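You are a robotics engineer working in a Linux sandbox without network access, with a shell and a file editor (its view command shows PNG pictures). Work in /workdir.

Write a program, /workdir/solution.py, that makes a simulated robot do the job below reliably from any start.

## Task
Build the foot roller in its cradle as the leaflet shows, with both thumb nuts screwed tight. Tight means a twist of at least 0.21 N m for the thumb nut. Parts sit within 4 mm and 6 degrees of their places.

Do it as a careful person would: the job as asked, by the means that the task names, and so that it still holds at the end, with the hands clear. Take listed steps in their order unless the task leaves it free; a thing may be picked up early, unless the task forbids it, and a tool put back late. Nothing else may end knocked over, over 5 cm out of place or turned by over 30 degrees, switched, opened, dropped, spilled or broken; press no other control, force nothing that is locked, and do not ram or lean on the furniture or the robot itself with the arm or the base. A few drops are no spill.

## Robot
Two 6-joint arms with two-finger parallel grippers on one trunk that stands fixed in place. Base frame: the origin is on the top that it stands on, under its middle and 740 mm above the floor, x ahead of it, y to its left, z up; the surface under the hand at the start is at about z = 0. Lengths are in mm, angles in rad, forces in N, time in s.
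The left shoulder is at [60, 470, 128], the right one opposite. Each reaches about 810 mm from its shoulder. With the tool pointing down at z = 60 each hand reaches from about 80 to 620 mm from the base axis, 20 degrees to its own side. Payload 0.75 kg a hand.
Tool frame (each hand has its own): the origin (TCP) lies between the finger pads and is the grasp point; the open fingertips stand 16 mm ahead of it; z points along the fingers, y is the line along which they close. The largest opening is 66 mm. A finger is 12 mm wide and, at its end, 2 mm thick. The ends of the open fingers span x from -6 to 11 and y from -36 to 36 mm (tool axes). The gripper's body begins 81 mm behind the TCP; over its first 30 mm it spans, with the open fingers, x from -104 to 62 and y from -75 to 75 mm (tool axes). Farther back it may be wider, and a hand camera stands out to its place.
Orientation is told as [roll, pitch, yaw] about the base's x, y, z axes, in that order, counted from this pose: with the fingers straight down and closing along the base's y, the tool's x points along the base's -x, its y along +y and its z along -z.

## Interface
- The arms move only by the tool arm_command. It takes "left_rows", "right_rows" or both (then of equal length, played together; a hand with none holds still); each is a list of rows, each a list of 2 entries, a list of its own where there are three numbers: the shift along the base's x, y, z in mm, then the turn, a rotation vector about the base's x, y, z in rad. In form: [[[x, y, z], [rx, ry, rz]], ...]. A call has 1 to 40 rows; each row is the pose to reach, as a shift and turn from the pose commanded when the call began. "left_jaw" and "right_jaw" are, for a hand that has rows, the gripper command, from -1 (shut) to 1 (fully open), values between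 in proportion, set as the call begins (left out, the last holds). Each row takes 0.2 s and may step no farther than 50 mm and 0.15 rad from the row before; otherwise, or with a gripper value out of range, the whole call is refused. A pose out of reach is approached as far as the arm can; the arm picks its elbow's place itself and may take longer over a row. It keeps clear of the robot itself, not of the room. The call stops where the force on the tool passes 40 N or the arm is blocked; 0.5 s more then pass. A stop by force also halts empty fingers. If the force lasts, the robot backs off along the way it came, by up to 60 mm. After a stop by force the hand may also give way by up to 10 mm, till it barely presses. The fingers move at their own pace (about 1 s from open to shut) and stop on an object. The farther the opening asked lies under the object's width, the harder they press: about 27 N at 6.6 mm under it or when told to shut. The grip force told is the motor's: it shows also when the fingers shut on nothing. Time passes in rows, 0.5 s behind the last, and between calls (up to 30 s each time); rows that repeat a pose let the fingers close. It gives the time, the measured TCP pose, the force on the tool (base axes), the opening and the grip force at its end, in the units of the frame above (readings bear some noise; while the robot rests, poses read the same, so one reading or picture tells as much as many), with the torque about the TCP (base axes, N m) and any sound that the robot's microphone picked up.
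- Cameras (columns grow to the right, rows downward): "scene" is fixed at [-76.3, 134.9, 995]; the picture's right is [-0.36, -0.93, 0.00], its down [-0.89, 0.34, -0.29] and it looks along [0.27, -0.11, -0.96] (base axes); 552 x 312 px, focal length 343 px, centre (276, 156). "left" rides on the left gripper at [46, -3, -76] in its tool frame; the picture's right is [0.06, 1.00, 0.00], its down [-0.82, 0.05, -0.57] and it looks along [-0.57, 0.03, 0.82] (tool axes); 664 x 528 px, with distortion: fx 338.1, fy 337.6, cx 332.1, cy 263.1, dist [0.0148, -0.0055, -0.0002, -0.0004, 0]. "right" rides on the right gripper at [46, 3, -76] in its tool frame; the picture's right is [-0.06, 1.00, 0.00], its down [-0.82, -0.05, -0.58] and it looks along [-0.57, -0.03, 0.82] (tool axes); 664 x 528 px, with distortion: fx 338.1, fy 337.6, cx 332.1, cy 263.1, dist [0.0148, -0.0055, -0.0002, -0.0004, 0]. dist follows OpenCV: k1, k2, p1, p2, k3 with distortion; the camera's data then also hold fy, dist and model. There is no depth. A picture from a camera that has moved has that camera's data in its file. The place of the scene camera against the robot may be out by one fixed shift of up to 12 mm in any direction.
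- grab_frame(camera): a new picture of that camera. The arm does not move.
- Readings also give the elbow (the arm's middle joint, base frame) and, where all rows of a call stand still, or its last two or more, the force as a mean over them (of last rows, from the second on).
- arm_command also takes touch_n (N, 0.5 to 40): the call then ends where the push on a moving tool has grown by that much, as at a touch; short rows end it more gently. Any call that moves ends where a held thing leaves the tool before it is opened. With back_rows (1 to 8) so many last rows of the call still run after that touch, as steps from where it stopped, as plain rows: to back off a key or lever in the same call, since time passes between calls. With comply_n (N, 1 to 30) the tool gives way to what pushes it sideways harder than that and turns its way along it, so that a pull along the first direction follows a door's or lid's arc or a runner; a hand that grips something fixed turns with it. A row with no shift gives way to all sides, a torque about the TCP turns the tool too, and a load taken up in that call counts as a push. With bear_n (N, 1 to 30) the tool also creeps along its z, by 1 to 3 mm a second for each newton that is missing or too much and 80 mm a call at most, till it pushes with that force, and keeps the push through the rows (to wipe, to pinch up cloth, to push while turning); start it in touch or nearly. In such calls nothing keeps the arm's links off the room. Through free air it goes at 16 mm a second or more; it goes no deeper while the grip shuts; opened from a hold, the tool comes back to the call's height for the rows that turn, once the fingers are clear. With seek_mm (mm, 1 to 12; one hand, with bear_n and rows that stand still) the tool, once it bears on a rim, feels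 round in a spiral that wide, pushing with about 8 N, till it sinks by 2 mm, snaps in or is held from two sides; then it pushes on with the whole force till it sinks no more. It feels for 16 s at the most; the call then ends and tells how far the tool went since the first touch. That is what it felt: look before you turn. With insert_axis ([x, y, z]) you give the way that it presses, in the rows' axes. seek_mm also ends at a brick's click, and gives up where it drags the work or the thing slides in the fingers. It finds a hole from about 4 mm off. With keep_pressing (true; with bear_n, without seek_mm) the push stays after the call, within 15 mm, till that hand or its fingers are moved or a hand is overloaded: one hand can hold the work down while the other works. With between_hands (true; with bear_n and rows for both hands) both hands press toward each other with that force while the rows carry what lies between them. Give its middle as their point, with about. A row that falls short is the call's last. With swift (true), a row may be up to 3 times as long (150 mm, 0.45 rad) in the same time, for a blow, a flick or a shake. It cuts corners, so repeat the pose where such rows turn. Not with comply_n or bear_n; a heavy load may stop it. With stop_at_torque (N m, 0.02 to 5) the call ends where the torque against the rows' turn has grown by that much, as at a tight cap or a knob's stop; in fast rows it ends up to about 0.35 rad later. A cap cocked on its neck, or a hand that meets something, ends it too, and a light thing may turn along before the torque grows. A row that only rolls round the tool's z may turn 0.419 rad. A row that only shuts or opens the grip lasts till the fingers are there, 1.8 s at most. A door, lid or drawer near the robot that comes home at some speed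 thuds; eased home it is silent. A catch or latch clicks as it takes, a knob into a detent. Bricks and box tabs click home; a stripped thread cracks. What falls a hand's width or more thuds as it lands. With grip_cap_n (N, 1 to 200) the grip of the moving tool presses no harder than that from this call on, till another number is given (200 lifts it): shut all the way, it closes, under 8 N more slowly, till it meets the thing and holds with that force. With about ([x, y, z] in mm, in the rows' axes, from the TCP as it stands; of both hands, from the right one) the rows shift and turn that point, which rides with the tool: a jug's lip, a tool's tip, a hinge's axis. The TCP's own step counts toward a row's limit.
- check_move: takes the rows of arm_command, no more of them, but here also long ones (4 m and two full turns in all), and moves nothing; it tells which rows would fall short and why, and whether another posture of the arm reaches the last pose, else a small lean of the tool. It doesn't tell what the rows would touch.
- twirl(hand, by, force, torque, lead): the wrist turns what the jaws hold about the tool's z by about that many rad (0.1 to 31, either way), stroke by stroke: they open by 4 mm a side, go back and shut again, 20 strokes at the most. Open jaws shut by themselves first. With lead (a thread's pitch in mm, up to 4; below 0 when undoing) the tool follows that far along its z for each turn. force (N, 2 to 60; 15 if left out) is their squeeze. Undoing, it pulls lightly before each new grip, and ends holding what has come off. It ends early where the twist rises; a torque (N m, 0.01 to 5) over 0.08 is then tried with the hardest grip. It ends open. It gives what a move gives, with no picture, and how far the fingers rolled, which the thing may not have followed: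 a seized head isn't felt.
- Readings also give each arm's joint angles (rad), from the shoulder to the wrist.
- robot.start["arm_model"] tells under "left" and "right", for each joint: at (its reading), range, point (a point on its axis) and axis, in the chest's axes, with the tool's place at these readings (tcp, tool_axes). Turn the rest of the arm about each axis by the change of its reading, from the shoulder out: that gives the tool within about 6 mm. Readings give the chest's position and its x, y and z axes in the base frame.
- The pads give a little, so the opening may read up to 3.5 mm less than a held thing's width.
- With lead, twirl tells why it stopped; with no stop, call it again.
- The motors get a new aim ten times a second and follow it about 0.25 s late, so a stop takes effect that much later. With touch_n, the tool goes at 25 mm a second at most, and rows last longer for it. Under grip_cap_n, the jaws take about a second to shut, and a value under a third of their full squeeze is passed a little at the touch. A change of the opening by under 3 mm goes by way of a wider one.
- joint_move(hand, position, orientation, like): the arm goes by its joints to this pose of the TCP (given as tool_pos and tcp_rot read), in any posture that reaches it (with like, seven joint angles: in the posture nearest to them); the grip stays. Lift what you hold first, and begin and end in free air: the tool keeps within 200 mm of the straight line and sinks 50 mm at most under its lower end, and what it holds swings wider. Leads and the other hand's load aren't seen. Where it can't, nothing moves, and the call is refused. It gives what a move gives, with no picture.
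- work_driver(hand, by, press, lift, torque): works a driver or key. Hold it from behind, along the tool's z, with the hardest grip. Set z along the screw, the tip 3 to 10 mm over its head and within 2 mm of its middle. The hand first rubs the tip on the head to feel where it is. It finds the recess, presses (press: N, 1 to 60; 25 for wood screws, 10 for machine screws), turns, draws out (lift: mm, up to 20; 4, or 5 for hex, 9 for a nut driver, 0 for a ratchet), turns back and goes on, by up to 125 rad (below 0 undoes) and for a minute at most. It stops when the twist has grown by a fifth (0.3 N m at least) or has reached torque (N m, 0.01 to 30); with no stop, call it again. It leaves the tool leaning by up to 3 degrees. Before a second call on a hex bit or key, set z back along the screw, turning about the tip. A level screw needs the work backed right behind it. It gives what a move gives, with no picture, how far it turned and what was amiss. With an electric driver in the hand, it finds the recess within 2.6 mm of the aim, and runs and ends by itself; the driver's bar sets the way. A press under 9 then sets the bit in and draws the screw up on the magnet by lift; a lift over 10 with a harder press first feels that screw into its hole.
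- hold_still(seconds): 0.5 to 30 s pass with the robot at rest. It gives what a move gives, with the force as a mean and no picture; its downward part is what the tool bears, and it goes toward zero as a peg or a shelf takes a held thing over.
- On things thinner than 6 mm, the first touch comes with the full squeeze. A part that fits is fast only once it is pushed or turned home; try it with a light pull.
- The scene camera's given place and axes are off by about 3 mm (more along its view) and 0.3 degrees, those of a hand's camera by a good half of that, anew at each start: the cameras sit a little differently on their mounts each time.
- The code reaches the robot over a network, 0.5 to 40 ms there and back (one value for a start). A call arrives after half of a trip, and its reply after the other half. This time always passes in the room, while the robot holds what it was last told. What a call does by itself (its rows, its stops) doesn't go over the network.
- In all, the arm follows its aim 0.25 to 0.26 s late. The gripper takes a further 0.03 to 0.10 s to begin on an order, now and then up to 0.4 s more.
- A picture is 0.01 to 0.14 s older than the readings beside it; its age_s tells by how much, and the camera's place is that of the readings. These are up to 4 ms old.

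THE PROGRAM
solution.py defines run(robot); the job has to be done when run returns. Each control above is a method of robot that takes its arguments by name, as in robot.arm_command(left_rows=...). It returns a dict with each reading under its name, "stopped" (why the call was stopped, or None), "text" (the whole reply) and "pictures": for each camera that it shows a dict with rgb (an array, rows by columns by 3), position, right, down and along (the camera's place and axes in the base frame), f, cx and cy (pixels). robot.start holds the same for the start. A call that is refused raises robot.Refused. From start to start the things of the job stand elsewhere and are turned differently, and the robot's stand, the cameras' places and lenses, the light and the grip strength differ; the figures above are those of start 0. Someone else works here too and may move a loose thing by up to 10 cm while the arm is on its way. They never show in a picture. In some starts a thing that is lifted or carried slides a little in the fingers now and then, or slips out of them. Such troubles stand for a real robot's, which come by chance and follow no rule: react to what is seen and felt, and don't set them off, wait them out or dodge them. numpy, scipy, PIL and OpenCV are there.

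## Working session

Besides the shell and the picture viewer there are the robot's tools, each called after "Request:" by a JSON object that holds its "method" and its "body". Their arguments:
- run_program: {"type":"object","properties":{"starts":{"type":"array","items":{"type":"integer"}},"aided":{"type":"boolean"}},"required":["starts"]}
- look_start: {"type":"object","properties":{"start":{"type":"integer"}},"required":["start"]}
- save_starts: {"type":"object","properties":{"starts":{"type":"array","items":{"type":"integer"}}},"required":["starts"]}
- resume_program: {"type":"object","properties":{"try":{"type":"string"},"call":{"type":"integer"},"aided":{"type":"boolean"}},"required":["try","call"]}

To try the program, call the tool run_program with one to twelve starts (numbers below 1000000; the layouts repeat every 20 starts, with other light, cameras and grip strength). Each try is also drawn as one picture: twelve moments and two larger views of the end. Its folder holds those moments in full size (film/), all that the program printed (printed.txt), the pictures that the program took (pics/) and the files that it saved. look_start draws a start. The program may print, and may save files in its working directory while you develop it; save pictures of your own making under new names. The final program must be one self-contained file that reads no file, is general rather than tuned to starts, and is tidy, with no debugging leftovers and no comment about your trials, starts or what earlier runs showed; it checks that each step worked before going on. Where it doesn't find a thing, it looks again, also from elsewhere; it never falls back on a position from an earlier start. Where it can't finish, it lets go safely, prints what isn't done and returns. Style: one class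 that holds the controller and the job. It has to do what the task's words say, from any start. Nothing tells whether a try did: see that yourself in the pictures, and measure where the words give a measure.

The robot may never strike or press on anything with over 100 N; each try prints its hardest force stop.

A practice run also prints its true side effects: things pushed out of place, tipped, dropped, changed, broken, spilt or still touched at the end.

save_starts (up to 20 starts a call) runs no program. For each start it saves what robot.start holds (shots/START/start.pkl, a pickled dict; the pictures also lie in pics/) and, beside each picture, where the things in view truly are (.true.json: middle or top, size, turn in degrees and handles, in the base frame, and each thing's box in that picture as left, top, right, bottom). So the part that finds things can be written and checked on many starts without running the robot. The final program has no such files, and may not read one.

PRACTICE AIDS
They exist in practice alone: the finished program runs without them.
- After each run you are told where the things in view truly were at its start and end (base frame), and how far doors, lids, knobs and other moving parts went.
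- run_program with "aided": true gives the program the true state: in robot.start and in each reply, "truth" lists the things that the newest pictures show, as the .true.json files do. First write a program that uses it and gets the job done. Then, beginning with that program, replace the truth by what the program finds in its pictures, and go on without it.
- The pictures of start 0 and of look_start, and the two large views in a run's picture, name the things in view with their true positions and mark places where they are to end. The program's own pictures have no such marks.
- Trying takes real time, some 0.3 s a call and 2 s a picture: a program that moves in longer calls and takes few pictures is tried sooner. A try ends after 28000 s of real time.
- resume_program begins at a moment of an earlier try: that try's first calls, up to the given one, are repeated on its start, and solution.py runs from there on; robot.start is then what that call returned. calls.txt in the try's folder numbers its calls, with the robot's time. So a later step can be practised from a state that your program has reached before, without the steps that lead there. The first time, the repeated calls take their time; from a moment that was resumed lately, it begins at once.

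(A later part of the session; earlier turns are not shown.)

```bash
cd /workdir && cat dev/src/f_handle.py
```

```text
    # ---- Planning grips

    def table_grip(self, hand, kind, at, lean, balls, least=4.0):
        """The best grip, as (merit, grip), for a part on the table, holder or upper cheek."""
        bearing, options = self.bearing(hand, at[:3, 3]), []
        ground = ROOF if lowest(part_boxes(kind), at) > POST_TOP else 0.0
        balls = balls[balls[:, 2] + balls[:, 3] > ground + 2]
        for tool in grip_poses(kind, at, lean):
            tool[2, 3] += max(0, ground + 0.8 - apply(tool, finger_hulls(0)[0])[:, 2].min())
            boxes = hand_boxes(jaw_gap(kind, inv(at) @ tool))
            way = [tool, tool @ pose(-50 * UP), shifted(tool, 50 * UP)]
            turn = abs(wrap(heading(tool[:, 1]) - np.pi / 2 - bearing))
            if (turn < 2.5 and tool[2, 2] < -0.5 and lowest(boxes[:5], tool) > ground + 6
                    and all(self.reaches(hand, stop, 2) for stop in way)):
                way += [shifted(stop, 25 * UP) for stop in way]
                room = min(clearance(boxes, stop, balls) for stop in way)
                if room > least:
                    options.append((min(room, 16) - 2 * turn - 6 * tool[2, 2], inv(at) @ tool))
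        return max(options, key=lambda option: option[0], default=None)

    def seat_grip(self, hand, kind, place, lean, balls):
        """The best grip, as (merit, grip), for putting a part at its place on the frame."""
        seat = self.frame @ pose(place)
        inward = 0.0 if SIDE[hand] * seat[1, 0] < 0 else np.pi
        turns = np.arange(-2, 2.9, 0.4) if abs(lean) > 0.5 else (0.0, 0.2, 0.4)
        top = GATES[kind][0][0] - place[2] + 16
        options = []
        for turn in turns[:1] if kind == "cheek" else turns:
            grip = grip_on(kind, inward + SIDE[hand] * turn, lean)
            over = shifted(seat @ grip, top * UP)
            if self.reaches(hand, seat @ grip) and self.reaches(hand, over):
                fall = self.free_fall(kind, seat @ grip, balls)
                if fall <= (45 if kind in SLIDERS else 0):
                    strain = max(0, stretch(self.shoulder[hand], over) - 570)
                    options.append((-fall / 10 - 3 * abs(turn) - strain / 4, grip))
        return max(options, key=lambda option: option[0], default=None)

    def free_fall(self, kind, seated, balls):
        """How far over its seated pose the hand has to stop and open."""
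        boxes = hand_boxes(2 * RADIUS[kind] + 10)
        return next((rise + 3 for rise in range(60, -1, -3)
                     if clearance(boxes, shifted(seated, rise * UP), balls) < 4), 0)

    def plan_carry(self, hand, part, place, spot, without):
        """Ways for a hand to take a part to a place on the frame, or to a spot on the table."""
        kind, balls = part.kind, self.obstacles(hand, [part, *without], other_hand=False)
        plans = []
        for at, lean in ways_to_grip(part, spot):
            pick = self.table_grip(hand, kind, at, lean, balls)
            put = pick and (self.seat_grip(hand, kind, place, lean, balls) if spot is None
                            else self.table_grip(hand, kind, spot, lean, balls))
            if put:
                merit = pick[0] + put[0] - (0 if lies(at) else 30 * abs(lean))
                plans.append(SimpleNamespace(hand=hand, part=part, at=at, spot=spot, pick=pick[1],
                                             put=put[1], merit=merit))
            if len(plans) == 3:
                break
        return plans

    def best_plan(self, parts, place=None, spot=None, without=()):
        plans = [plan for part in parts for hand in HANDS
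                 for plan in self.plan_carry(hand, part, place, spot, without)]
        return max(plans, key=lambda plan: plan.merit, default=None)

    def free_spots(self, part, lying):
        """Poses for a part on the bare table between the arms, the best first."""
        balls = self.obstacles("left", without=[part], other_hand=False)
        long = part.kind in ("cheek", "axle")
        half = np.add(CHEEK_HALF if long else (RADIUS[part.kind],) * 2, 20)
        boxes = np.array([[(*-half, 0), (*half, 170)]])
        spots = [flat_pose(x, y, yaw) for x in range(110, 440, 30) for y in range(-360, 361, 30)
                 for yaw in (np.arange(0, np.pi, np.pi / 4) if long or lying else (0,))]
        rooms = [clearance(boxes, spot, balls) for spot in spots]
        merits = [room - 0.05 * norm(spot[:2, 3] - part.pose[:2, 3]) - 0.1 * abs(spot[1, 3])
                  for room, spot in zip(rooms, spots)]
        rest = resting(part.kind, np.pi / 2 * lying)
        return [spots[index] @ rest for index in np.argsort(merits)[::-1] if rooms[index] > 0]

    def plan_relay(self, parts, place):
        """How to set one of the parts down where a hand can take it further.

        That is upright if it can be, else lying so that it can be turned up next.
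        """
        for lying in (False, True):
            for part in sorted(parts, key=lambda part: abs(part.pose[1, 3])):
                if tilt(part.pose) < 0.4 if lying else part.kind == "axle":
                    continue
                for spot in self.free_spots(part, lying)[:120]:
                    there = SimpleNamespace(kind=part.kind, pose=spot)
                    upright = flat_pose(*spot[:2, 3]) if lying and part.kind != "axle" else None
                    plan = self.best_plan([part], spot=spot)
                    onward = plan and self.best_plan([there], place, upright, [part])
                    if onward and self.reaches(onward.hand,
                                               shifted(onward.at @ onward.pick, 50 * UP), 12):
                        return plan
        return None

    # ---- Picking up and setting down

    def follow_holder(self, view):
        """Notes how far the holder, and the axles in it, have shifted."""
        fit = fit_outline([view], holder_outline, self.holder, (5, 5, 0.3, 1e-3, 1e-3, 0.05),
                          (24, 14, 7, 4), slack=1.8)
        LOG('holder',fit.count,fit.share,gap(self.holder,fit.pose))#DEV
        if fit.count > 15 and fit.share > 0.5:
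            change, self.holder = fit.pose @ inv(self.holder), fit.pose
            for part in self.known("axle"):
                part.pose = part.pose if lies(part.pose) else change @ part.pose

    def look_closely(self, hand, part):
        """Looks at a part from just above its grip, to see where exactly it is by now."""
        view = self.look(hand)
        stocked = part.kind == "axle" and not lies(part.pose)
        if stocked:
            self.follow_holder(view)
        outline = stocked_axle_outline if stocked else part_outline(part.kind)
        turn = 0.06 if part.kind == "cheek" or lies(part.pose) else 1e-3
        fit = fit_outline([view], outline, part.pose, (4, 4, 0.4, 1e-3, 1e-3, turn),
                          (18, 12, 7, 5, 5), pivot=middle(part), slack=SLACK[part.kind])
        LOG('close',part.kind,fit.count,fit.share,gap(part.pose,fit.pose)[:3],fit.pose[:3,3],TRUTH(part.kind,fit.pose[:3,3]))#DEV
        SHOW('close',view,(outline,fit.pose,()))#DEV
        if fit.count < 15 or fit.share < (0.3 if stocked else 0.55):
            self.forget(part)
            raise RuntimeError(f"the {part.kind} is not where it was")
        part.pose = fit.pose

    def touch_down(self, hand, tool, in_tool):
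        """Lowers the tool to a pose just below, minding a point of it; tells if it got there."""
        goal = tool @ pose(in_tool)
        self.steer(hand, pose(in_tool), goal, 1.0)
        return self.sink(hand, in_tool, goal[2, 3])[2] < goal[2, 3] + 5

    def pick(self, plan):
        """Comes down on a part, looking on the way, grips it and lifts it clear."""
        hand, part, kind = plan.hand, plan.part, plan.part.kind
        LOG('PLAN',kind,hand,'tilt %.2f lean %.2f %.2f'%(tilt(plan.at),np.pi-tilt(plan.at@plan.pick),plan.pick[2,0]),by_ends(plan.pick),plan.at[:2,3],plan.spot is not None and (plan.spot[:2,3],round(tilt(plan.spot),2)))#DEV
        part.pose = plan.at
        self.park(OTHER[hand])
        self.travel(hand, part.pose @ plan.pick @ pose(-(60 if kind == "axle" else 50) * UP),
                    FULL_OPENING)
        self.look_closely(hand, part)
        self.move(hand, shifted(part.pose @ plan.pick, 7 * UP), step=14,
                  opening=jaw_gap(kind, plan.pick))
        self.look_closely(hand, part)
        plan.at, tool = part.pose, part.pose @ plan.pick
        self.forget(part)
        if not self.touch_down(hand, tool, GRIP[kind][0]):
            raise RuntimeError(f"the fingers do not get down round the {kind}")
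        self.set_jaws(hand, 0, grip_cap_n=200)
        LOG('grip',gap(tool,self.tool(hand))[:3],self.opening(hand),self.reading[hand+'_finger_force'])#DEV
        self.held[hand] = SimpleNamespace(
            kind=kind, plan=plan, in_tool=centred(inv(self.tool(hand)) @ part.pose, kind))
        self.check_hold(hand)
        self.move(hand, shifted(tool, 45 * UP), step=9)
        self.check_hold(hand)

    def set_down(self, hand, spot, grip):
        """Puts the held part on a spot of the table."""
        held = self.held[hand]
        self.travel(hand, self.carrying(hand, shifted(spot, 45 * UP), grip))
        self.measure_held(hand, self.look(hand))
        self.move(hand, self.carrying(hand, shifted(spot, 7 * UP), grip), step=14)
        self.touch_down(hand, self.carrying(hand, spot, grip), held.in_tool[:3, 3])
        self.loose.append(SimpleNamespace(kind=held.kind, pose=spot, score=1.0))
        self.let_go(hand, self.tool(hand)[2, 3] + 55)

    def check_hold(self, hand):
        if not self.holds(hand):
            raise RuntimeError(f"the {self.held[hand].kind} is not in the fingers")

    def holds(self, hand):
        held = self.held[hand]
        return bool(held) and -5 < self.opening(hand) - grip_width(held.kind, held.plan.pick) < 3

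    def held_pose(self, hand):
        return self.tool(hand) @ self.held[hand].in_tool

    # ---- Putting a part in its place

    def assembly_outline(self, eye):
        return frame_outline(eye, [(part.kind, part.place) for part in self.built])

    def measure_held(self, hand, view):
        """Measures how the part sits in the fingers; tells whether the picture showed that.

        A nut's outline looks alike however it has swung, so it is taken to sit as it was gripped.
        """
        self.check_hold(hand)
        held = self.held[hand]
        pads = apply(view.tool, GRIP[held.kind][0])
        outline = held_axle_outline if held.kind == "axle" else part_outline(held.kind)
        slips, turn = (SLIDES, 0.005) if held.kind == "nut" else (SLIDES + SWINGS, 0.03)
        fits = []
        for slide, swing in slips:
            guess = nudged(view.tool @ held.in_tool, np.r_[-slide * UP, swing * view.tool[:3, 1]],
                           pads)
            fit = fit_outline([view], outline, guess, (1.2, 0.7, 1.5, 0.005, turn, 0.005),
                              (12, 8, 6, 5), (), pads, view.tool[:3, :3], SLACK[held.kind])
            fits.append((fit.share - 0.05 * bool(slide) - 0.13 * bool(swing), fit))
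        _, fit = max(fits, key=lambda entry: entry[0])
        LOG('held',[int(100*f.share) for _,f in fits],fit.share,gap(held.in_tool,inv(view.tool)@fit.pose)*[1,1,1,1e3,1e3,1e3],fit.pose[:3,3],TRUTH(held.kind,fit.pose[:3,3]))#DEV
        if fit.share > 0.6:
            held.in_tool = inv(view.tool) @ fit.pose
        return fit.share > 0.6

    def check_sit(self, hand, view):
        if not self.measure_held(hand, view):
            raise RuntimeError(f"the {self.held[hand].kind} sits askew in the fingers")

    def sight(self, hand, entry):
        """Measures the held part, and the frame as this hand has it, in one picture."""
        view = self.look(hand)
        self.check_sit(hand, view)
        rods = part_rods(self.held[hand].kind, self.held_pose(hand), 1.5)
        fit = fit_outline([view], self.assembly_outline, self.frame,
                          (0.8, 0.8, 0.4, 0.002, 0.002, 0.003), (6, 4, 3), rods,
                          pivot=apply(self.frame, entry))
        LOG('sight',fit.count,fit.share,apply(fit.pose,entry)-apply(self.frame,entry),gap(self.frame,fit.pose)[3:]*1e3)#DEV
        SHOW('sight',view,(part_outline(self.held[hand].kind),self.held_pose(hand),()),(self.assembly_outline,fit.pose,rods))#DEV
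        return fit.pose if fit.count > 30 and fit.share > 0.45 else self.frame

    def carrying(self, hand, at, grip):
        """The tool's pose that puts the held part at a pose, turned about it as in the grip."""
        held = self.held[hand]
        R = grip @ held.in_tool
        turn = np.arctan2(R[1, 0] - R[0, 1], R[0, 0] + R[1, 1])
        if held.kind == "cheek":
            turn = np.pi * round(turn / np.pi)
        return at @ flat_pose(0, 0, turn) @ inv(held.in_tool)

    def pass_gate(self, plan, gate, catch):
        """Lowers the held part's foot into a gate, trying nearby places while it lands beside.

        A nut sinks hardly more than its height may be out by, so each try asks less depth of it.
        """
        hand, held, height = plan.hand, self.held[plan.hand], gate[2, 3]
        depths, misses = np.arange(2, -1, -0.5) if held.kind == "nut" else [3.5] * 10, []
        if self.held_pose(hand)[2, 3] < height - depths[0]:
            return
        for depth in depths:
            self.move(hand, self.carrying(hand, shifted(gate, 7 * UP), plan.put), step=8)
            self.hover(hand, held.in_tool[:3, 3], height + 3)
            if misses:
                self.check_sit(hand, self.look(hand))
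            self.steer(hand, held.in_tool, gate @ pose(next_try(misses, catch)), 0.45 * catch,
                       POST_AT if held.kind == "cheek" else 0.0)
            foot = self.sink(hand, held.in_tool[:3, 3], height - depths[0] - 2.4, 2.4)
            LOG('sunk',next_try(misses,catch)[:2],apply(inv(gate),foot),tilt(self.held_pose(hand)),self.preload(hand),TRUTH(held.kind,gate[:3,3]))#DEV
            if foot[2] < height - depth:
                return
            misses.append(apply(inv(gate), foot))
        raise RuntimeError(f"the {held.kind} does not go in")

    def lower_in(self, plan, place):
        """Carries the held part over its place and feels it through its gates.

        Gives the frame's pose as this hand has it.
        """
        hand, kind = plan.hand, plan.part.kind
        entry = np.r_[place[:2], GATES[kind][0][0]]
        ahead = -unit(plan.put[:3, 0] * (1, 1, 0))
        lookout = entry + LOOKOUT[kind][0] * ahead + LOOKOUT[kind][1] * UP
        self.travel(hand, self.within_reach(
            hand, self.carrying(hand, self.frame @ pose(lookout), plan.put)))
        frame = self.sight(hand, entry)
        self.move(hand, self.carrying(hand, frame @ pose(entry + 14 * UP), plan.put), step=14)
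        for height, catch in GATES[kind]:
            self.pass_gate(plan, frame @ pose((*place[:2], height)), catch)
        if kind != "nut":
            seated = self.carrying(hand, frame @ pose(place), plan.put)
            fall = self.free_fall(kind, seated, self.obstacles(hand))
            self.move(hand, shifted(seated, fall * UP), step=8)
            foot = self.sink(hand, self.held[hand].in_tool[:3, 3], place[2] + fall)
            if foot[2] > place[2] + fall + (10 if kind in SLIDERS else 4):
                raise RuntimeError(f"the {kind} does not go down to its place")
            LOG('down',fall,(inv(frame@pose(place))@self.held_pose(hand))[:3,3],self.preload(hand),TRUTH(kind,self.held_pose(hand)[:3,3]))#DEV
        return frame

    def rise(self, hand, height):
        tool = self.tool(hand)
        if tool[2, 3] < height - 5:
            way = [shifted(tool, share * (height - tool[2, 3]) * UP) for share in (0.3, 0.6, 1)]
            self.move(hand, *[self.within_reach(hand, stop, 0) for stop in way], step=20)

    def let_go(self, hand, height):
        """Opens the fingers a little and rises straight to a height."""
        easing = shifted(self.aim[hand], np.clip(self.preload(hand) - 3, 0, 30) * UP)
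        self.command(hand, [easing] * 3, opening=min(self.opening(hand) + 14, FULL_OPENING))
        self.held[hand] = None
        self.rise(hand, height)
```

```bash
cd /workdir && cat dev/src/d_ctrl.py
```

```text
class FootRollerBuilder:
    """The controller of both arms and the job that they do."""

    def __init__(self, robot):
        self.robot = robot
        self.reading = robot.start
        chest = np.array(robot.start["chest position"])
        self.shoulder = {hand: chest.round() + robot.start["arm_model"][hand]["point"][1]
                         for hand in HANDS}
        self.joint_error = {hand: np.zeros(6) for hand in HANDS}
        self.mount_error = {hand: np.zeros(6) for hand in HANDS}
        self.mounts = {hand: [] for hand in HANDS}      # the camera in the tool frame, as read
        self.aim = {hand: self.unsagged(hand) for hand in HANDS}    # the pose last commanded
        self.unsure = set(HANDS)                        # hands whose aim is only guessed
        self.sightings = []                             # camera poses measured against the frame
        self.frame = self.holder = self.leaflet = None
        self.loose = []                                 # parts seen lying about
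        self.last_seen = {}                             # where a part of a kind was lost sight of
        self.held = dict.fromkeys(HANDS)
        self.on_stud = None                             # how a nut was last taken to its stud
        self.built = []                                 # parts that sit in their places
        self.upset = False                              # the frame has left its cradle

    # ---- Where the hands are

    def read_tool(self, hand):
        turn = Rotation.from_euler("xyz", self.reading[hand + "_tcp_rot"]).as_matrix()
        return pose(self.reading[hand + "_tool_pos"], turn @ FINGERS_DOWN)

    def read_joints(self, hand):
        return inverse(self.shoulder[hand], self.read_tool(hand))

    def tool(self, hand):
        """Where the tool truly is."""
        return forward(self.shoulder[hand], self.read_joints(hand) + self.joint_error[hand])

    def joints_for(self, hand, tool):
        """What the joints read when the tool truly is there."""
        return inverse(self.shoulder[hand], tool) - self.joint_error[hand]

    def opening(self, hand):
        return self.reading[hand + "_opening"]

    def mount(self, hand):
        mean = np.mean(self.mounts[hand], 0)
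        return pose(mean[:3, 3], Rotation.from_matrix(mean[:3, :3]).as_matrix())

    def bearing(self, hand, point):
        return heading(np.asarray(point)[:2] - self.shoulder[hand][:2])

    def forearm(self, hand, tool):
        """The forearm's pose, from the elbow on, for a pose of the tool."""
        return link_poses(self.shoulder[hand], inverse(self.shoulder[hand], tool))[2]

    def elbow_free(self, hand, tool):
        """Whether the elbow stays off the side wall, which may stand close by the shoulder."""
        wall = (self.shoulder["right"][1] - 95 if self.frame is None
                else self.frame[1, 3] - SIDE_WALL)
        return self.forearm(hand, tool)[1, 3] > wall + 75

    def reaches(self, hand, tool, spare=0.0):
        q = self.joints_for(hand, tool)
        return (WRIST_SPAN[0] < stretch(self.shoulder[hand], tool) < WRIST_SPAN[1] - spare
                and q[1] < 1.18 and abs(q[3]) < 1.4 and 0.3 < q[4] < BEND_RANGE
                and abs(q[5]) < ROLL_RANGE and self.elbow_free(hand, tool)
                and clearance(FOREARM_BOXES, self.forearm(hand, tool), mast_balls()) > 0)

    # ---- Moving

    def unsagged(self, hand):
        """The aim that would put the tool where it is, were there no friction or load."""
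        q = self.read_joints(hand)
        return forward(self.shoulder[hand], q - sag(q))

    def preload(self, hand):
        """How far friction, or what it bears on, holds the tool up."""
        return self.unsagged(hand)[2, 3] - self.aim[hand][2, 3]

    def command(self, hand, aims, opening=None, **options):
        """Plays poses for the motors to aim at, a row each."""
        if opening is not None:
            options[hand + "_jaw"] = float(np.clip(2 * opening / FULL_OPENING - 1, -1, 1))
        for first in range(0, len(aims), 40):
            batch = aims[first:first + 40]
            rows = [gap(self.aim[hand], aim).reshape(2, 3).tolist() for aim in batch]
            self.reading = self.robot.arm_command(**{hand + "_rows": rows}, **options)
            self.aim[hand] = batch[-1]
            if self.reading["stopped"] or "out of reach" in self.reading["text"]:
                LOG('STOPPED',[l for l in self.reading['text'].split('\n') if 'stopped' in l or 'reach' in l],self.tool(hand)[:3,3])#DEV
                self.aim[hand] = self.unsagged(hand)
                self.unsure.add(hand)
                raise RuntimeError(self.reading["stopped"] or f"the {hand} hand fell short")

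    def regain_aim(self, hand):
        """Commands the guessed aim outright, in free air, so that it is exactly known again."""
        aim = self.within_reach(hand, self.aim[hand])
        angles = Rotation.from_matrix(aim[:3, :3] @ FINGERS_DOWN).as_euler("xyz")
        try:
            self.reading = self.robot.joint_move(
                hand=hand, position=aim[:3, 3].tolist(), orientation=angles.tolist(),
                like=self.reading[hand + "_joint angles"])
        except self.robot.Refused:
            LOG('REFUSED joint_move')#DEV
            return
        self.aim[hand] = self.unsagged(hand) if self.reading["stopped"] else aim
        if not self.reading["stopped"]:
            self.unsure.discard(hand)
        LOG('regain',gap(aim,self.unsagged(hand)),self.reading['stopped'])#DEV

    def move(self, hand, *path, step=40.0, **options):
        """Takes the tool along straight lines through true poses, easing in and out."""
        corners, q_last = [self.aim[hand]], self.read_joints(hand)
        for tool in path:
            q = self.joints_for(hand, tool)
            lead = np.clip(q - q_last, -TRAIL, TRAIL)
            corners.append(forward(self.shoulder[hand], q - sag(q) + lead))
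            q_last = q
        self.command(hand, paced(corners, step), **options)

    def shift_joints(self, hand, change):
        """Changes the aims of some joints; friction keeps the others nearly still."""
        q = inverse(self.shoulder[hand], self.aim[hand])
        step = gap(forward(self.shoulder[hand], q), forward(self.shoulder[hand], q + change))
        shares = np.linspace(0, 1, int(max(norm(step[:3]) / 45, norm(step[3:]) / 0.13)) + 2)[1:]
        self.command(hand, [nudged(self.aim[hand], share * step) for share in shares])

    def levers(self, hand, point):
        return jacobian(self.shoulder[hand], self.read_joints(hand) + self.joint_error[hand], point)

    def steer(self, hand, in_tool, goal, tolerance, reach=0.0):
        """Brings a pose that rides with the tool to where sink() would take it to the goal.

        Its turn is steered too if it has points that matter at some reach from its middle.
        """
        for attempt in range(12):
            now = self.tool(hand) @ in_tool
            way = goal[:3, 3] - now[:3, 3]
            levers = self.levers(hand, now[:3, 3] + way / 2)
            miss = (way - levers[:, 1] * way[2] / levers[2, 1])[:2]
            turn = wrap(heading(goal[:, 0]) - heading(now[:, 0]), np.pi)
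            allowed = tolerance * max(1, attempt / 6)
            if max(norm(miss), abs(turn) * reach) < allowed:
                break
            change = np.zeros(6)
            change[3:5] = np.linalg.solve(levers[:2, 3:5], 0.7 * miss + 0.1 * unit(miss))
            change[5] = -(turn + 0.002 * np.sign(turn)) * (abs(turn) * reach > 0.6 * allowed)
            self.shift_joints(hand, np.clip(change, -0.02, 0.02))
        LOG('steer',attempt,miss.round(2),'turn %.1f'%(turn*reach),'z',-way[2].round(1))#DEV

    def sink(self, hand, in_tool, height, slack=1.2, push=13.0):
        """Lowers a point of the tool by the shoulder alone, to a height or till it is held up.

        Gives where the point gets to.
        """
        for _ in range(5):
            point, preload = apply(self.tool(hand), in_tool), self.preload(hand)
            if point[2] < height + slack or preload > push:
                break
            lever = -self.levers(hand, point)[2, 1]
            turn = (point[2] - height) / lever + max(0, TRAIL[1] - preload / lever)
            self.shift_joints(hand, np.eye(6)[1] * turn)
        return apply(self.tool(hand), in_tool)

    def hover(self, hand, in_tool, height):
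        """Raises a point of the tool if it hangs under a height."""
        for _ in range(3):
            low = height - apply(self.tool(hand), in_tool)[2]
            if low <= 0:
                break
            rise = min(low + 1 + max(2, 6 + self.preload(hand)), 30)
            self.command(hand, [shifted(self.aim[hand], rise * UP)])

    def set_jaws(self, hand, opening, **options):
        self.command(hand, [self.aim[hand]] * 3, opening=opening, **options)

    def roll(self, hand, angle, pace=0.41, **options):
        """Turns the tool about its own axis; tells whether a rise of the twist ended that early."""
        shares = np.linspace(0, 1, int(abs(angle) / pace) + 2)[1:]
        try:
            self.command(hand, [self.aim[hand] @ flat_pose(0, 0, s * angle) for s in shares],
                         **options)
        except RuntimeError as stop:
            if "torque" not in str(stop):
                raise
            return True
        return False

    # ---- Looking

    def look(self, camera):
        """A new picture, with the camera where it truly is."""
        picture = self.robot.grab_frame(camera=camera)["pictures"][camera]
        if camera not in HANDS:
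            return make_view(picture)
        tool = self.read_tool(camera)
        view = make_view(picture, tool, self.opening(camera))
        view.hand, view.read = camera, view.camera
        if len(self.mounts[camera]) < 8:
            self.mounts[camera].append(inv(tool) @ view.read)
        self.place_camera(view)
        return view

    def place_camera(self, view):
        hand, mount = view.hand, self.mount(view.hand)
        view.joints = inverse(self.shoulder[hand], view.read @ inv(mount))
        view.tool = forward(self.shoulder[hand], view.joints + self.joint_error[hand])
        view.camera = view.tool @ nudged(mount, self.mount_error[hand])

    # ---- Calibration on the frame

    def spot_frame(self, view):
        """The frame's pose as a picture alone shows it, if it does."""
        maps = [top_down(view, likeness(view, name, width) * view.free, 20)
                for name, width in (("cheek", 0.25), ("cradle", 0.16))]
        yaws = (np.arange(0, np.pi, 0.1) if self.frame is None
                else heading(self.frame[:, 0]) + np.arange(-0.24, 0.25, 0.04))
        (score, guess), = best_matches(maps, frame_pattern, 165, yaws)
        if score < 0.25:
            return None
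        fits = [fit_outline([view], frame_outline, guess @ pose(axes=rot((roll, pitch, 0))),
                            (30, 30, 30, 0.1, 0.1, 0.1), (14, 12, 9, 6, 4, 3))
                for roll, pitch in ((0, 0), (0.09, 0), (-0.09, 0), (0, 0.09), (0, -0.09))]
        fit = max(fits, key=lambda fit: fit.count)
        return fit if fit.count > 70 and fit.share > 0.5 else None

    def note_sighting(self, view, seen_frame, rods=()):
        """Keeps the camera pose that a picture of the frame gives, with its certainty."""
        tcp = view.tool[:3, 3]
        fit = fit_outline([view], frame_outline, seen_frame, (3, 3, 3, 0.02, 0.02, 0.02),
                          (5, 3, 3), rods, pivot=tcp)
        if fit.count < 70 or fit.share < 0.55:
            return False
        covariance = (inv(fit.information + np.diag([0.01] * 3 + [100] * 3))
                      + np.diag([0.25] * 3 + [0.0012] * 3) ** 2)
        self.sightings.append(SimpleNamespace(
            hand=view.hand, joints=view.joints, camera=inv(fit.pose) @ view.camera,
            weight=inv(np.linalg.cholesky(covariance))))
        return True

    def calibrate(self):
        """Solves for the joints' and mounts' errors and the frame's place from all sightings."""
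        spread = np.tile([0.025, 0.015, 0.025, 0.06, 0.04, 0.05] + [1.1] * 3 + [0.003] * 3, 2)
        mounts = {hand: self.mount(hand) for hand in HANDS}

        def residuals(x):
            errors = dict(zip(HANDS, (x[:24] * spread).reshape(2, 2, 6)))
            to_tool = {hand: inv(nudged(mounts[hand], errors[hand][1])) for hand in HANDS}
            frame = flat_pose(x[24], x[25], x[26] / 100)
            return np.array([
                s.weight @ gap(forward(self.shoulder[s.hand], s.joints + errors[s.hand][0]),
                               frame @ s.camera @ to_tool[s.hand]) for s in self.sightings])

        x = np.r_[np.concatenate([np.r_[self.joint_error[hand], self.mount_error[hand]]
                                  for hand in HANDS]) / spread,
                  self.frame[:2, 3], 100 * heading(self.frame[:, 0])]
        trust = np.ones((len(self.sightings), 1))
        for _ in range(3):
            x = least_squares(lambda x: np.r_[(trust * residuals(x)).ravel(), x[:24]], x,
                              max_nfev=5, method="trf").x
            trust = 1 / np.hypot(1, norm(residuals(x), axis=1, keepdims=True) / 4)
        for hand, errors in zip(HANDS, (x[:24] * spread).reshape(2, 2, 6)):
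            self.joint_error[hand], self.mount_error[hand] = errors
        self.frame = flat_pose(x[24], x[25], x[26] / 100)
```

```bash
cd /workdir && cat dev/src/b_vision.py; cat dev/rec.py dev/tc.py dev/devlog.py dev/drop2.py dev/mk.sh dev/sol_dev.py
```

```text
# ---- Feeling for a hole

def next_try(misses, catch):
    """Where to aim, from where the hole was seen, after landing beside it at these places."""
    span = np.arange(-6, 6.01, 0.25)
    x, y = np.meshgrid(span, span)
    chance = (1 + x * x + y * y) ** -2.5
    for miss in misses:
        chance *= 1 - 0.85 * np.exp(-(np.hypot(x - miss[0], y - miss[1]) / catch) ** 4)
    chance = cv2.GaussianBlur(chance, (0, 0), 2.5)
    at = np.unravel_index(chance.argmax(), chance.shape)
    return np.array([x[at], y[at], 0])


# ---- Pictures

def project(view, camera, points):
    local = (np.asarray(points, float) - camera[:3, 3]) @ camera[:3, :3]
    depth = np.maximum(local[..., 2], 1.0)
    x, y = local[..., 0] / depth, local[..., 1] / depth
    k1, k2, p1, p2, k3 = view.dist
    r2 = np.minimum(x * x + y * y, 2.0)
    gain = 1 + r2 * (k1 + r2 * (k2 + r2 * k3))
    bent = np.stack([x * gain + 2 * p1 * x * y + p2 * (r2 + 2 * x * x),
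                     y * gain + 2 * p2 * x * y + p1 * (r2 + 2 * y * y)], -1)
    return np.clip(bent * view.focal + view.centre, -30000, 30000)


def sample(image, pixels):
    """The image at sub-pixel places of any array shape; zero outside it."""
    flat = np.asarray(pixels, np.float32).reshape(-1, 2)
    grid = np.vstack([flat, np.zeros((256 - len(flat) % 256, 2), np.float32)]).reshape(-1, 256, 2)
    values = cv2.remap(image, grid, None, cv2.INTER_LINEAR).reshape((-1,) + image.shape[2:])
    return values[:len(flat)].reshape(np.shape(pixels)[:-1] + image.shape[2:])


def blank(mask, view, camera, points, margin=0):
    """Clears the picture of the points' convex hull from a mask."""
    depth = (points - camera[:3, 3]) @ camera[:3, 2] - 8
    front, back = depth > 0, depth <= 0
    if not front.any():
        return
    share = depth[front, None] / (depth[front, None] - depth[back])
    cuts = points[front, None] + share[..., None] * (points[back] - points[front, None])
    points = np.concatenate([points[front], cuts.reshape(-1, 3)])
    hull = cv2.convexHull(project(view, camera, points).round().astype(np.int32))
    cv2.fillConvexPoly(mask, hull, 0)
    if margin:
        cv2.polylines(mask, [hull], True, 0, 2 * margin)


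def finger_hulls(opening):
    """Convex pieces of both fingers, in the tool frame."""
    blade = ([(x, y, 15.5) for x in (-3, 7.5) for y in (0, 2)]
             + [(x, y, -30) for x in (-16.5, 21.5) for y in (1.5, 17)]
             + [(x, y, -50) for x in (-23, 28) for y in (2, 20)])
    root = [(x, y, z) for x, z in ((-23, -50), (28, -50), (31, -58), (28, -66), (-23, -66))
            for y in (2, 21)]
    return [(np.array(piece) + (0, opening / 2, 0)) * (1, side, 1)
            for piece in (blade, root) for side in (1, -1)]


def make_view(picture, tool=None, opening=None):
    """A picture with its camera, the mask of what the fingers leave free, and its colours."""
    rgb = np.asarray(picture["rgb"], np.float32)
    axes = np.array([picture["right"], picture["down"], picture["along"]]).T
    view = SimpleNamespace(
        focal=np.array([picture["f"], picture.get("fy", picture["f"])]),
        centre=np.array([picture["cx"], picture["cy"]]), dist=picture.get("dist", np.zeros(5)),
        camera=pose(picture["position"], Rotation.from_matrix(axes).as_matrix()),
        light=(rgb / 255) ** 2.2, free=np.ones(rgb.shape[:2], np.float32))
    if tool is not None:
        for hull in finger_hulls(opening):
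            blank(view.free, view, view.camera, apply(tool, hull), margin=7)
    log = np.log(cv2.GaussianBlur(rgb, (0, 0), 0.8) + 4)
    colour = np.dstack([log[..., 0] - log[..., 1], log[..., 1] - log[..., 2], log[..., 1]])
    lit = colour[(view.free > 0) & (rgb[..., 1] >= min(40, np.median(rgb[..., 1])))][::7]
    warmth = lit[:, 0] - 0.35 * lit[:, 1]
    view.colour = colour - np.median(lit[warmth <= np.percentile(warmth, 15)], 0)
    return view


def unlikeness(colours, colour):
    return norm((colours - np.asarray(colour, np.float32)) * COLOUR_WEIGHT, axis=-1)


def likeness(view, name, width=0.17):
    """From 1 where the picture has that colour to -1 where it has not."""
    return np.clip(3 * (1 - unlikeness(view.colour, COLOUR[name]) / width), -1, 1)


# ---- Finding things in top-down maps

MAP_STEP = 3.0
MAP_X, MAP_Y = np.meshgrid(np.arange(-200, 800, MAP_STEP), np.arange(-680, 680, MAP_STEP))


def top_down(view, image, height):
    points = np.dstack([MAP_X, MAP_Y, np.full(MAP_X.shape, height)])
    return sample(image, project(view, view.camera, points))


def best_matches(maps, pattern, size, yaws=(0.0,), count=1, apart=25.0):
    """The flat poses at which pattern(x, y), one layer a map, fits best, as (score, pose)."""
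    span = np.arange(-round(size / MAP_STEP), round(size / MAP_STEP) + 1) * MAP_STEP
    x, y = np.meshgrid(span, span)
    best, best_yaw = np.full(MAP_X.shape, -9, np.float32), np.zeros(MAP_X.shape)
    for yaw in yaws:
        layers = np.float32(pattern(x * np.cos(yaw) + y * np.sin(yaw),
                                    y * np.cos(yaw) - x * np.sin(yaw)))
        score = sum(cv2.filter2D(m, -1, layer, borderType=cv2.BORDER_CONSTANT)
                    for m, layer in zip(maps, layers)) / abs(layers).sum()
        best_yaw[score > best] = yaw
        best = np.maximum(best, score)
    found = []
    for _ in range(count):
        at = np.unravel_index(best.argmax(), best.shape)
        found.append((float(best[at]), flat_pose(MAP_X[at], MAP_Y[at], best_yaw[at])))
        best[np.hypot(MAP_X - MAP_X[at], MAP_Y - MAP_Y[at]) < apart] = -9
    return found


def in_box(x, y, half, grow=0.0):
    return 1.0 * ((abs(x) < half[0] + grow) & (abs(y) < half[1] + grow))


def slab_pattern(half):
    return lambda x, y: [2 * in_box(x, y, half) - in_box(x, y, half, 16)]


def patch_pattern(half):
    def pattern(x, y):
        inside, around = in_box(x, y, half), in_box(x, y, half, 18) - in_box(x, y, half, 6)
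        return [inside / inside.sum() - around / around.sum()]
    return pattern


def frame_pattern(x, y):
    cheek, cradle = in_box(x, y, CHEEK_HALF), in_box(x, y, CRADLE_HALF)
    return [2 * cheek - cradle, 1.5 * cradle - 1.5 * cheek - 0.5 * in_box(x, y, CRADLE_HALF, 16)]


def disc_pattern(kind):
    def pattern(x, y):
        r = np.hypot(x, y)
        middle = 1.0 if kind == "nut" else -2.0
        return [np.select([r < 5.5, r < 8, r < RADIUS[kind] - 2, r < RADIUS[kind] + 2, r < 27],
                          [middle, max(middle, 0), 1, 0, -0.5])]
    return pattern


def leaflet_pattern(x, y):
    """The sheet's foot: paper behind the line x = 0, none in front of it or beside it."""
    return [2 * in_box(x - 20, y, (20, LEAFLET_WIDTH / 2))
            - in_box(x, y, (40, LEAFLET_WIDTH / 2 + 30))]


# ---- Outlines: arrays of edge points, each (place, tangent, outward direction, colour inside)

def edge_points(places, tangents, outward, name):
    return np.stack(np.broadcast_arrays(places, tangents, outward, COLOUR[name]), 1).astype(float)


def line_edge(a, b, outward, name, step=5.0):
    a, b = np.asarray(a, float), np.asarray(b, float)
    count = max(1, int(norm(b - a) / step))
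    share = (np.arange(count)[:, None] + 0.5) / count
    return edge_points(a + share * (b - a), unit(b - a), outward, name)


def spokes(count):
    angles = np.arange(count) * 2 * np.pi / count
    return np.c_[np.cos(angles), np.sin(angles), 0 * angles]


def hole_edge(centre, radius, name, count=14):
    out = spokes(count)
    return edge_points(centre + radius * out, np.cross(UP, out), -out, name)


def behind(eye, places, rod):
    """Which places a rod (end, end, radius) hides from the eye."""
    a, b, radius = rod
    axis, start, ray = unit(b - a), eye - a, places - eye
    rise = ray @ axis + 1e-9
    ends = np.sort([-(start @ axis) / rise, (norm(b - a) - start @ axis) / rise], 0)
    first, last = np.maximum(ends[0], 0), np.minimum(ends[1], 1)
    start, ray = start - (start @ axis) * axis, ray - rise[:, None] * axis
    nearest = np.clip(-(ray @ start) / ((ray * ray).sum(1) + 1e-9), first, last)
    return (last > first) & (norm(start + nearest[:, None] * ray, axis=1) < radius)


def unhidden(eye, edges, rods):
    for rod in rods:
        edges = edges[~behind(eye, edges[:, 0], rod)]
    return edges


def turned_outline(eye, kind):
    """The silhouette of a turned part that stands on the origin."""
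    pieces, edges = PROFILE[kind], []
    rods = [(UP * (p[0][1] + 0.3), UP * (p[-1][1] - 0.3), max(p)[0] + 0.3) for p in pieces]
    for index, piece in enumerate(pieces):
        corners = np.array([(0, piece[0][1])] + piece + [(0, piece[-1][1])])
        normals = unit(np.diff(corners, axis=0))[:, ::-1] * (1, -1)
        out, own = spokes(int(12 + 2 * max(piece)[0])), []
        for (r, z), below, above in zip(piece, normals, normals[1:]):
            sight = np.c_[out @ eye - r, np.full(len(out), eye[2] - z)]
            rim = out[(sight @ below) * (sight @ above) < 0]
            between = below + above
            own.append(edge_points(r * rim + z * UP, np.cross(UP, rim),
                                   between[0] * rim + between[1] * UP, kind))
        for (r, low), (r_above, high) in zip(piece, piece[1:]):
            if r == r_above and norm(eye[:2]) > r + 8:
                for side in (1, -1):
                    angle = heading(eye) + side * np.arccos(r / norm(eye[:2]))
                    flank = np.array([np.cos(angle), np.sin(angle), 0])
                    own.append(line_edge(r * flank + low * UP, r * flank + high * UP, flank, kind,
                                         step=1.5 + (high - low) / 35))
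        edges.append(unhidden(eye, np.concatenate(own), rods[:index] + rods[index + 1:]))
    edges += [hole_edge(z * UP, r, kind, int(4.8 * r)) for z, r in BORES.get(kind, ())
              if (eye[2] - z) * (1 if z else -1) > 0.25 * norm(eye[:2])]
    return np.concatenate(edges)


def slab_outline(eye, half, top, name, foot=0.0, step=6.0):
    """The silhouette of a box on the origin: its far top edges and its near foot edges."""
    edges = []
    for across in (0, 1):
        out, along = np.eye(3)[across], np.eye(3)[1 - across] * (half[1 - across] - 4)
        for side in (1, -1):
            height = foot if side * eye[across] > half[across] else top
            if height is not None:
                middle = side * half[across] * out + height * UP
                edges.append(line_edge(middle - along, middle + along, side * out, name, step))
    return np.concatenate(edges)


def moved_outline(outline, eye, shift):
    edges = outline(eye - shift)
    edges[:, 0] += shift
    return edges


def cheek_outline(eye):
    holes = [hole_edge((k * PITCH, 0, CHEEK_THICK), HOLE_RADIUS, "cheek", 20) for k in (-1, 0, 1)]
    holes += [hole_edge((k * POST_AT, 0, CHEEK_THICK), STUD_HOLE_RADIUS, "cheek") for k in (-1, 1)]
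    half = np.array(CHEEK_HALF) - 0.3
    return np.concatenate(holes + [slab_outline(eye, half, CHEEK_THICK - 0.6, "cheek", 0.6, 4.0)])


def part_outline(kind):
    return cheek_outline if kind == "cheek" else lambda eye: turned_outline(eye, kind)


def stocked_axle_outline(eye):
    edges = turned_outline(eye, "axle")
    return edges[edges[:, 0, 2] > HOLDER_TOP - HOLDER_FLOOR]


def held_axle_outline(eye):
    """Of its shaded top, the shoulder's rim shows best how far the axle has slid."""
    edges, shoulder = turned_outline(eye, "axle"), AXLE_LENGTH - TENON
    rim = hole_edge((shoulder - 0.3) * UP, 5.8, "axle", 70)
    return np.concatenate([edges[abs(edges[:, 0, 2] - shoulder - 4) > 5],
                           rim[rim[:, 2, :2] @ unit(eye[:2]) < -0.8]])


def holder_outline(eye):
    return slab_outline(eye, HOLDER_HALF, HOLDER_TOP, "holder", HOLDER_TOP)


def leaflet_outline(_):
    side = np.array([0, LEAFLET_WIDTH / 2, 0])
    slope = np.array([LEAFLET_LEAN, 0, LEAFLET_HEIGHT]) / 2
    return np.concatenate([line_edge(-side, side, -unit(slope), "paper", 12)]
                          + [line_edge(end, end + slope, unit(end), "paper")
                             for end in (-side, side)])


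def part_rods(kind, T, margin=1.0):
    """Rods that stand for a part as something that hides others."""
    if kind == "cheek":
        x, z = CHEEK_HALF[0] + margin, CHEEK_THICK / 2
        return [(apply(T, (-x, y, z)), apply(T, (x, y, z)), z + 1 + margin)
                for y in (-18, -9, 0, 9, 18)]
    return [(apply(T, piece[0][1] * UP), apply(T, piece[-1][1] * UP), max(piece)[0] + margin)
            for piece in PROFILE[kind]]


def frame_outline(eye, built=()):
    """The frame in its cradle, with the parts (kind, place) that are built onto it."""
    edges = [slab_outline(eye, CRADLE_HALF, CRADLE_TOP, "cradle", None),
             slab_outline(eye, np.array(CHEEK_HALF) - 0.1, DECK - 0.7, "cheek", None)]
    edges += [hole_edge((k * PITCH, 0, DECK), HOLE_RADIUS, "cheek") for k in (-1, 0, 1)]
    parts = [(kind, np.array([k * POST_AT, 0, 0])) for kind in ("post", "stud") for k in (-1, 1)]
    parts += built
    rods = [part_rods(kind, pose(place)) for kind, place in parts]
    edges = [unhidden(eye, np.concatenate(edges), sum(rods, []))]
    for index, (kind, place) in enumerate(parts):
        own = moved_outline(part_outline(kind), eye, place)
        own = own[own[:, 0, 2] > max(DECK, place[2] + FOOT.get(kind, 0)) + 1]
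        edges.append(unhidden(eye, own, sum(rods[:index] + rods[index + 1:], [])))
    return np.concatenate(edges)


# ---- Fitting outlines to pictures

def find_edges(view, pixels, normals, colours, reach):
    """How far along each normal its colour ends, to a fraction of a pixel, and whether it does."""
    steps = np.arange(-reach - 3, reach + 3.01, 0.5)
    sideways = np.array([-1.0, 0, 1])[:, None] * (normals[:, ::-1] * (1, -1))[:, None, None]
    strip = pixels[:, None, None] + steps[:, None, None] * normals[:, None, None] + sideways
    seen = sample(view.colour, strip).mean(2)
    off = np.minimum(unlikeness(seen, colours[:, None]), 0.5)
    change = np.minimum(unlikeness(seen[:, 10:-2], seen[:, 2:-10]), 0.6)
    free = sample(view.free, strip[:, :, 1]) > 0.99
    score = (0.6 * (off[:, 10:-2] - off[:, 2:-10]) + 0.4 * change) * free[:, 12:] * free[:, :-12]
    steps = steps[6:-6]
    each, best = np.arange(len(pixels)), np.argmax(score * (1 - 0.3 * (steps / reach) ** 2), 1)
    light = sample(view.light, strip[each[:, None], best[:, None] + np.arange(13)]).mean(2)
    across = unit(light[:, 10:].mean(1) - light[:, :3].mean(1))
    place = (np.arange(12) - 5.5) / 2
    slope = np.diff(np.einsum("ntc,nc->nt", light, across), axis=1) * np.exp(-place ** 2 / 18)
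    slope = np.maximum(slope - 0.4 * slope.max(1, keepdims=True), 0) + 1e-12
    found = (score[each, best] > 0.035) & (abs(steps[best]) < reach)
    return steps[best] + slope @ place / slope.sum(1), found


def match_edges(view, outline, body, reach, rods):
    """The body's edge points that should show, with their normals and the edges found for them."""
    eye = view.camera[:3, 3]
    edges = outline(apply(inv(body), eye))
    edges[:, :3] = edges[:, :3] @ body[:3, :3].T
    edges[:, 0] += body[:3, 3]
    edges = unhidden(eye, edges, rods)
    edges = edges[sample(view.free, project(view, view.camera, edges[:, 0])) > 0.99]
    places = edges[:, 0]
    pixels, ahead, outside = (project(view, view.camera, places + 0.1 * way)
                              for way in (0, edges[:, 1], edges[:, 2]))
    normals = unit(ahead - pixels)[:, ::-1] * (1, -1)
    normals *= np.sign(((outside - pixels) * normals).sum(1))[:, None]
    offsets, found = find_edges(view, pixels, normals, edges[:, 3], reach)
    return places, normals, pixels + offsets[:, None] * normals, found


def fit_outline(views, outline, guess, spread, reaches, rods=(), pivot=None, axes=np.eye(3),
                slack=1.2):
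    """Fits a body's pose, guessed within the spread (along the axes, and about them at the pivot).

    Gives the pose, how many edge points lie within slack pixels of an edge, their share of those
    that should show, and the information matrix that the pictures gave.
    """
    pivot = guess[:3, 3] if pivot is None else pivot
    basis = np.kron(np.eye(2), axes)
    prior = basis @ np.diag(1 / np.square(spread, dtype=float)) @ basis.T
    step = np.zeros(6)
    for reach in reaches:
        body = nudged(guess, step, pivot)
        matches = [match_edges(view, outline, body, reach, rods) for view in views]
        found = np.concatenate([match[3] for match in matches])
        for scale in np.maximum(reach * np.array([0.5, 0.3, 0.2, 0.15]), 0.4 * slack):
            change, errors, rows = nudged(guess, step, pivot) @ inv(body), [], []
            for view, (places, normals, targets, _) in zip(views, matches):
                places = apply(change, places)
                probes = places[:, None] + 0.05 * np.vstack([np.zeros(3), np.eye(3)])
                along = np.einsum("nkc,nc->nk", project(view, view.camera, probes), normals)
                slope = (along[:, 1:] - along[:, :1]) / 0.05
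                errors.append(along[:, 0] - (targets * normals).sum(1))
                rows.append(np.c_[slope, np.cross(places - pivot - step[:3], slope)])
            errors, rows = np.concatenate(errors), np.concatenate(rows)
            weighted = rows.T * found / (1 + (errors / scale) ** 2) ** 1.5
            information = weighted @ rows
            step -= np.linalg.solve(information + prior, weighted @ errors + prior @ step)
    count = int((found & (abs(errors) < slack)).sum())
    return SimpleNamespace(pose=nudged(guess, step, pivot), count=count,
                           share=count / max(len(errors), 1), information=information)


"""dev: record / replay proxy"""
import pickle,time,cv2,numpy as np
def pack(r):
    r=dict(r)
    r['pictures']={k:dict(p,rgb=cv2.imencode('.png',np.asarray(p['rgb']))[1]) for k,p in r.get('pictures',{}).items()}
    return r
def unpack(r):
    r=dict(r)
    r['pictures']={k:dict(p,rgb=cv2.imdecode(p['rgb'],1)) for k,p in r.get('pictures',{}).items()}
    return r
class Rec:
    def __init__(s,robot):
        s.r=robot;s.start=robot.start;s.Refused=robot.Refused;s.f=open('rec.pkl','wb');s.n=0;s.truth=robot.start.get('truth')
        pickle.dump(('start',{},pack(robot.start)),s.f)
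    def __getattr__(s,name):
        def call(**k):
            s.n+=1
            r=getattr(s.r,name)(**k);pickle.dump((name,k,pack(r)),s.f);s.f.flush();s.truth=r.get('truth');return r
        return call
def load(run):
    o=[]
    with open(f'/workdir/runs/{run}/rec.pkl','rb') as f:
        while 1:
            try:o.append(pickle.load(f))
            except Exception:return o
class Replay:
    class Refused(Exception):pass
    def __init__(s,run):
        s.log=load(run);s.start=unpack(s.log[0][2]);s.n=0;s.truth=s.start.get('truth')
    def __getattr__(s,name):
        def call(**k):
            s.n+=1
            if s.n>=len(s.log):raise EOFError
            n,kk,r=s.log[s.n]
            assert n==name,(s.n,n,name)
            s.truth=r.get('truth');return unpack(r)
        return call
import sys,numpy as np
from rec import load
np.set_printoptions(suppress=True,precision=2,linewidth=220,legacy='1.25')
run=sys.argv[1];log=load(run)
for rng in sys.argv[2:]:
  a,b=map(int,rng.split('-'))
  for i in range(a,b+1):
    n,k,r=log[i]
    h=k.get('hand') or ('left' if 'left_rows' in k else 'right' if 'right_rows' in k else None)
    if h is None:print(i,n,k);continue
    extra=[l[:230] for l in r['text'].split('\n') if l.split(':')[0] not in r and l.strip() and 'truth' not in l[:10]]
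    print(i,n[:5],h,len(k.get(h+'_rows',[])),np.ravel(k[h+'_rows'][-1]) if h+'_rows' in k else '',r[h+'_tool_pos'],np.array(r[h+'_joint angles'])[[0,1,3,4,5,6]],(r['stopped'] or '')[:100],extra[:2])
import numpy as np, cv2, pickle, os, time
np.set_printoptions(suppress=True,precision=2,linewidth=200,legacy='1.25')
S={'b':None,'f':None,'k':0,'show':True}
NAMES={'axle':'axle','roller':'ribbed roller','bead':'fluted bead','nut':'thumb nut','cheek':'upper cheek','frame':'roller frame','holder':'axle holder'}
def attach(b,path='log.txt'):
    S['b']=b;S['f']=open(path,'w') if path else None
def LOG(*a):
    b=S['b']
    if b is None:return
    t='[%d %.0f] '%(getattr(b.robot,'n',0),b.reading['time'])+' '.join(('%.2f'%x if isinstance(x,float) else str(x)) for x in a)
    if S['f']:S['f'].write(t+'\n');S['f'].flush()
    else:print(t)
def TRUTH(kind,near):
    b=S['b'];T=getattr(b.robot,'truth',None) if b else None
    if not T:return None
    c=[t for t in T if t['name']==NAMES[kind]]
    if not c:return None
    t=min(c,key=lambda t:np.linalg.norm(np.array(t['centre'][:2]+t['foot_top_z'][:1])-np.asarray(near)[:3]))
    return (t['centre'],t['yaw'],t['tilt'],t['foot_top_z'])
def SHOW(name,view,*items):
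    """items: (outline, pose, rods)"""
    if S['b'] is None or not S['show']:return
    import core
    im=np.ascontiguousarray((view.light**(1/2.2)*255).astype(np.uint8)[...,::-1])
    im=cv2.resize(im,None,fx=2,fy=2,interpolation=cv2.INTER_CUBIC)
    cols=[(0,255,0),(255,255,0),(255,0,255),(0,255,255)]
    for k,(outline,T,rods) in enumerate(items):
        eye=view.camera[:3,3]
        e=outline(core.apply(np.linalg.inv(T),eye));e[:,0]=core.apply(T,e[:,0]);e=core.unhidden(eye,e,rods)
        for p in core.project(view,view.camera,e[:,0]):
            cv2.circle(im,tuple(int(round(v)) for v in p*2+.5),1,cols[k%4],-1)
    cv2.imwrite('v%04d_%s.jpg'%(S['b'].robot.n,name),im[::-1,::-1],[1,88])
def CHECKPOINT(tag):
    b=S['b']
    if b is None:return
    d={k:v for k,v in b.__dict__.items() if k not in('robot','reading') and not callable(v)}
    pickle.dump(d,open('state_%d.pkl'%b.robot.n,'wb'));LOG('CHECKPOINT',tag)
"""dev: the whole job, with each nut lost once over the cheek"""
import sys,traceback; sys.path.insert(0,'/workdir/dev')
from core import *
from rec import *
import devlog
from devlog import LOG
class B(FootRollerBuilder):
    lost=()
    def pass_gate(s,plan,gate,catch):
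        hand=plan.hand
        if plan.part.kind!='nut' or len(s.built) in s.lost:return super().pass_gate(plan,gate,catch)
        s.lost+=(len(s.built),);mode=s.rng.choice(['high','high','near','false'])
        a=s.rng.uniform(0,6.28);d=np.array([np.cos(a),np.sin(a),0]);inward=unit((s.frame[:3,3]-gate[:3,3])*(1,1,0))
        if mode=='false':
            LOG('FALSE HIT',5*d);g=shifted(gate,5*d);held=s.held[hand]
            s.move(hand,s.carrying(hand,shifted(g,7*UP),plan.put),step=8);s.steer(hand,held.in_tool,g,.5)
            s.sink(hand,held.in_tool[:3,3],gate[2,3]-4.4,2.4);return
        off=inward*s.rng.uniform(10,70)+5*d+s.rng.uniform(14,40)*UP if mode=='high' else s.rng.uniform(0,4)*d+7*UP
        s.move(hand,s.carrying(hand,shifted(gate,off),plan.put),step=14)
        s.set_jaws(hand,44);s.move(hand,s.within_reach(hand,shifted(s.tool(hand),22*UP)),step=14);s.set_jaws(hand,0);LOG('DROPPED',mode,off)
        raise RuntimeError('the held thing left the tool')
def run(robot):
    b=B(Rec(robot));devlog.attach(b)
    b.rng=np.random.default_rng(int(abs(robot.start['left_ft_force'][0])*100+robot.start['left_tool_pos'][0]*10))
    try:b.build()
    except Exception as e:
        LOG('CRASH',traceback.format_exc());print('CRASH',repr(e))
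#!/bin/bash
cd /workdir/dev && ./build.sh && grep -v '#DEV$' core.py > final.py
awk 'length>100{print FILENAME":"FNR": "length": "$0}' final.py
python -m pyflakes final.py 2>&1 | head; grep -nE 'LOG|TRUTH|SHOW|CHECKPOINT|DEV' final.py; python -c "import final"; wc final.py
import sys,os,traceback; sys.path.insert(0,'/workdir/dev')
from core import *
from rec import *
import devlog
def run(robot):
    b=FootRollerBuilder(Rec(robot));devlog.attach(b)
    try:b.build()
    except Exception as e:
        devlog.LOG('CRASH',traceback.format_exc());print('CRASH',repr(e))
```

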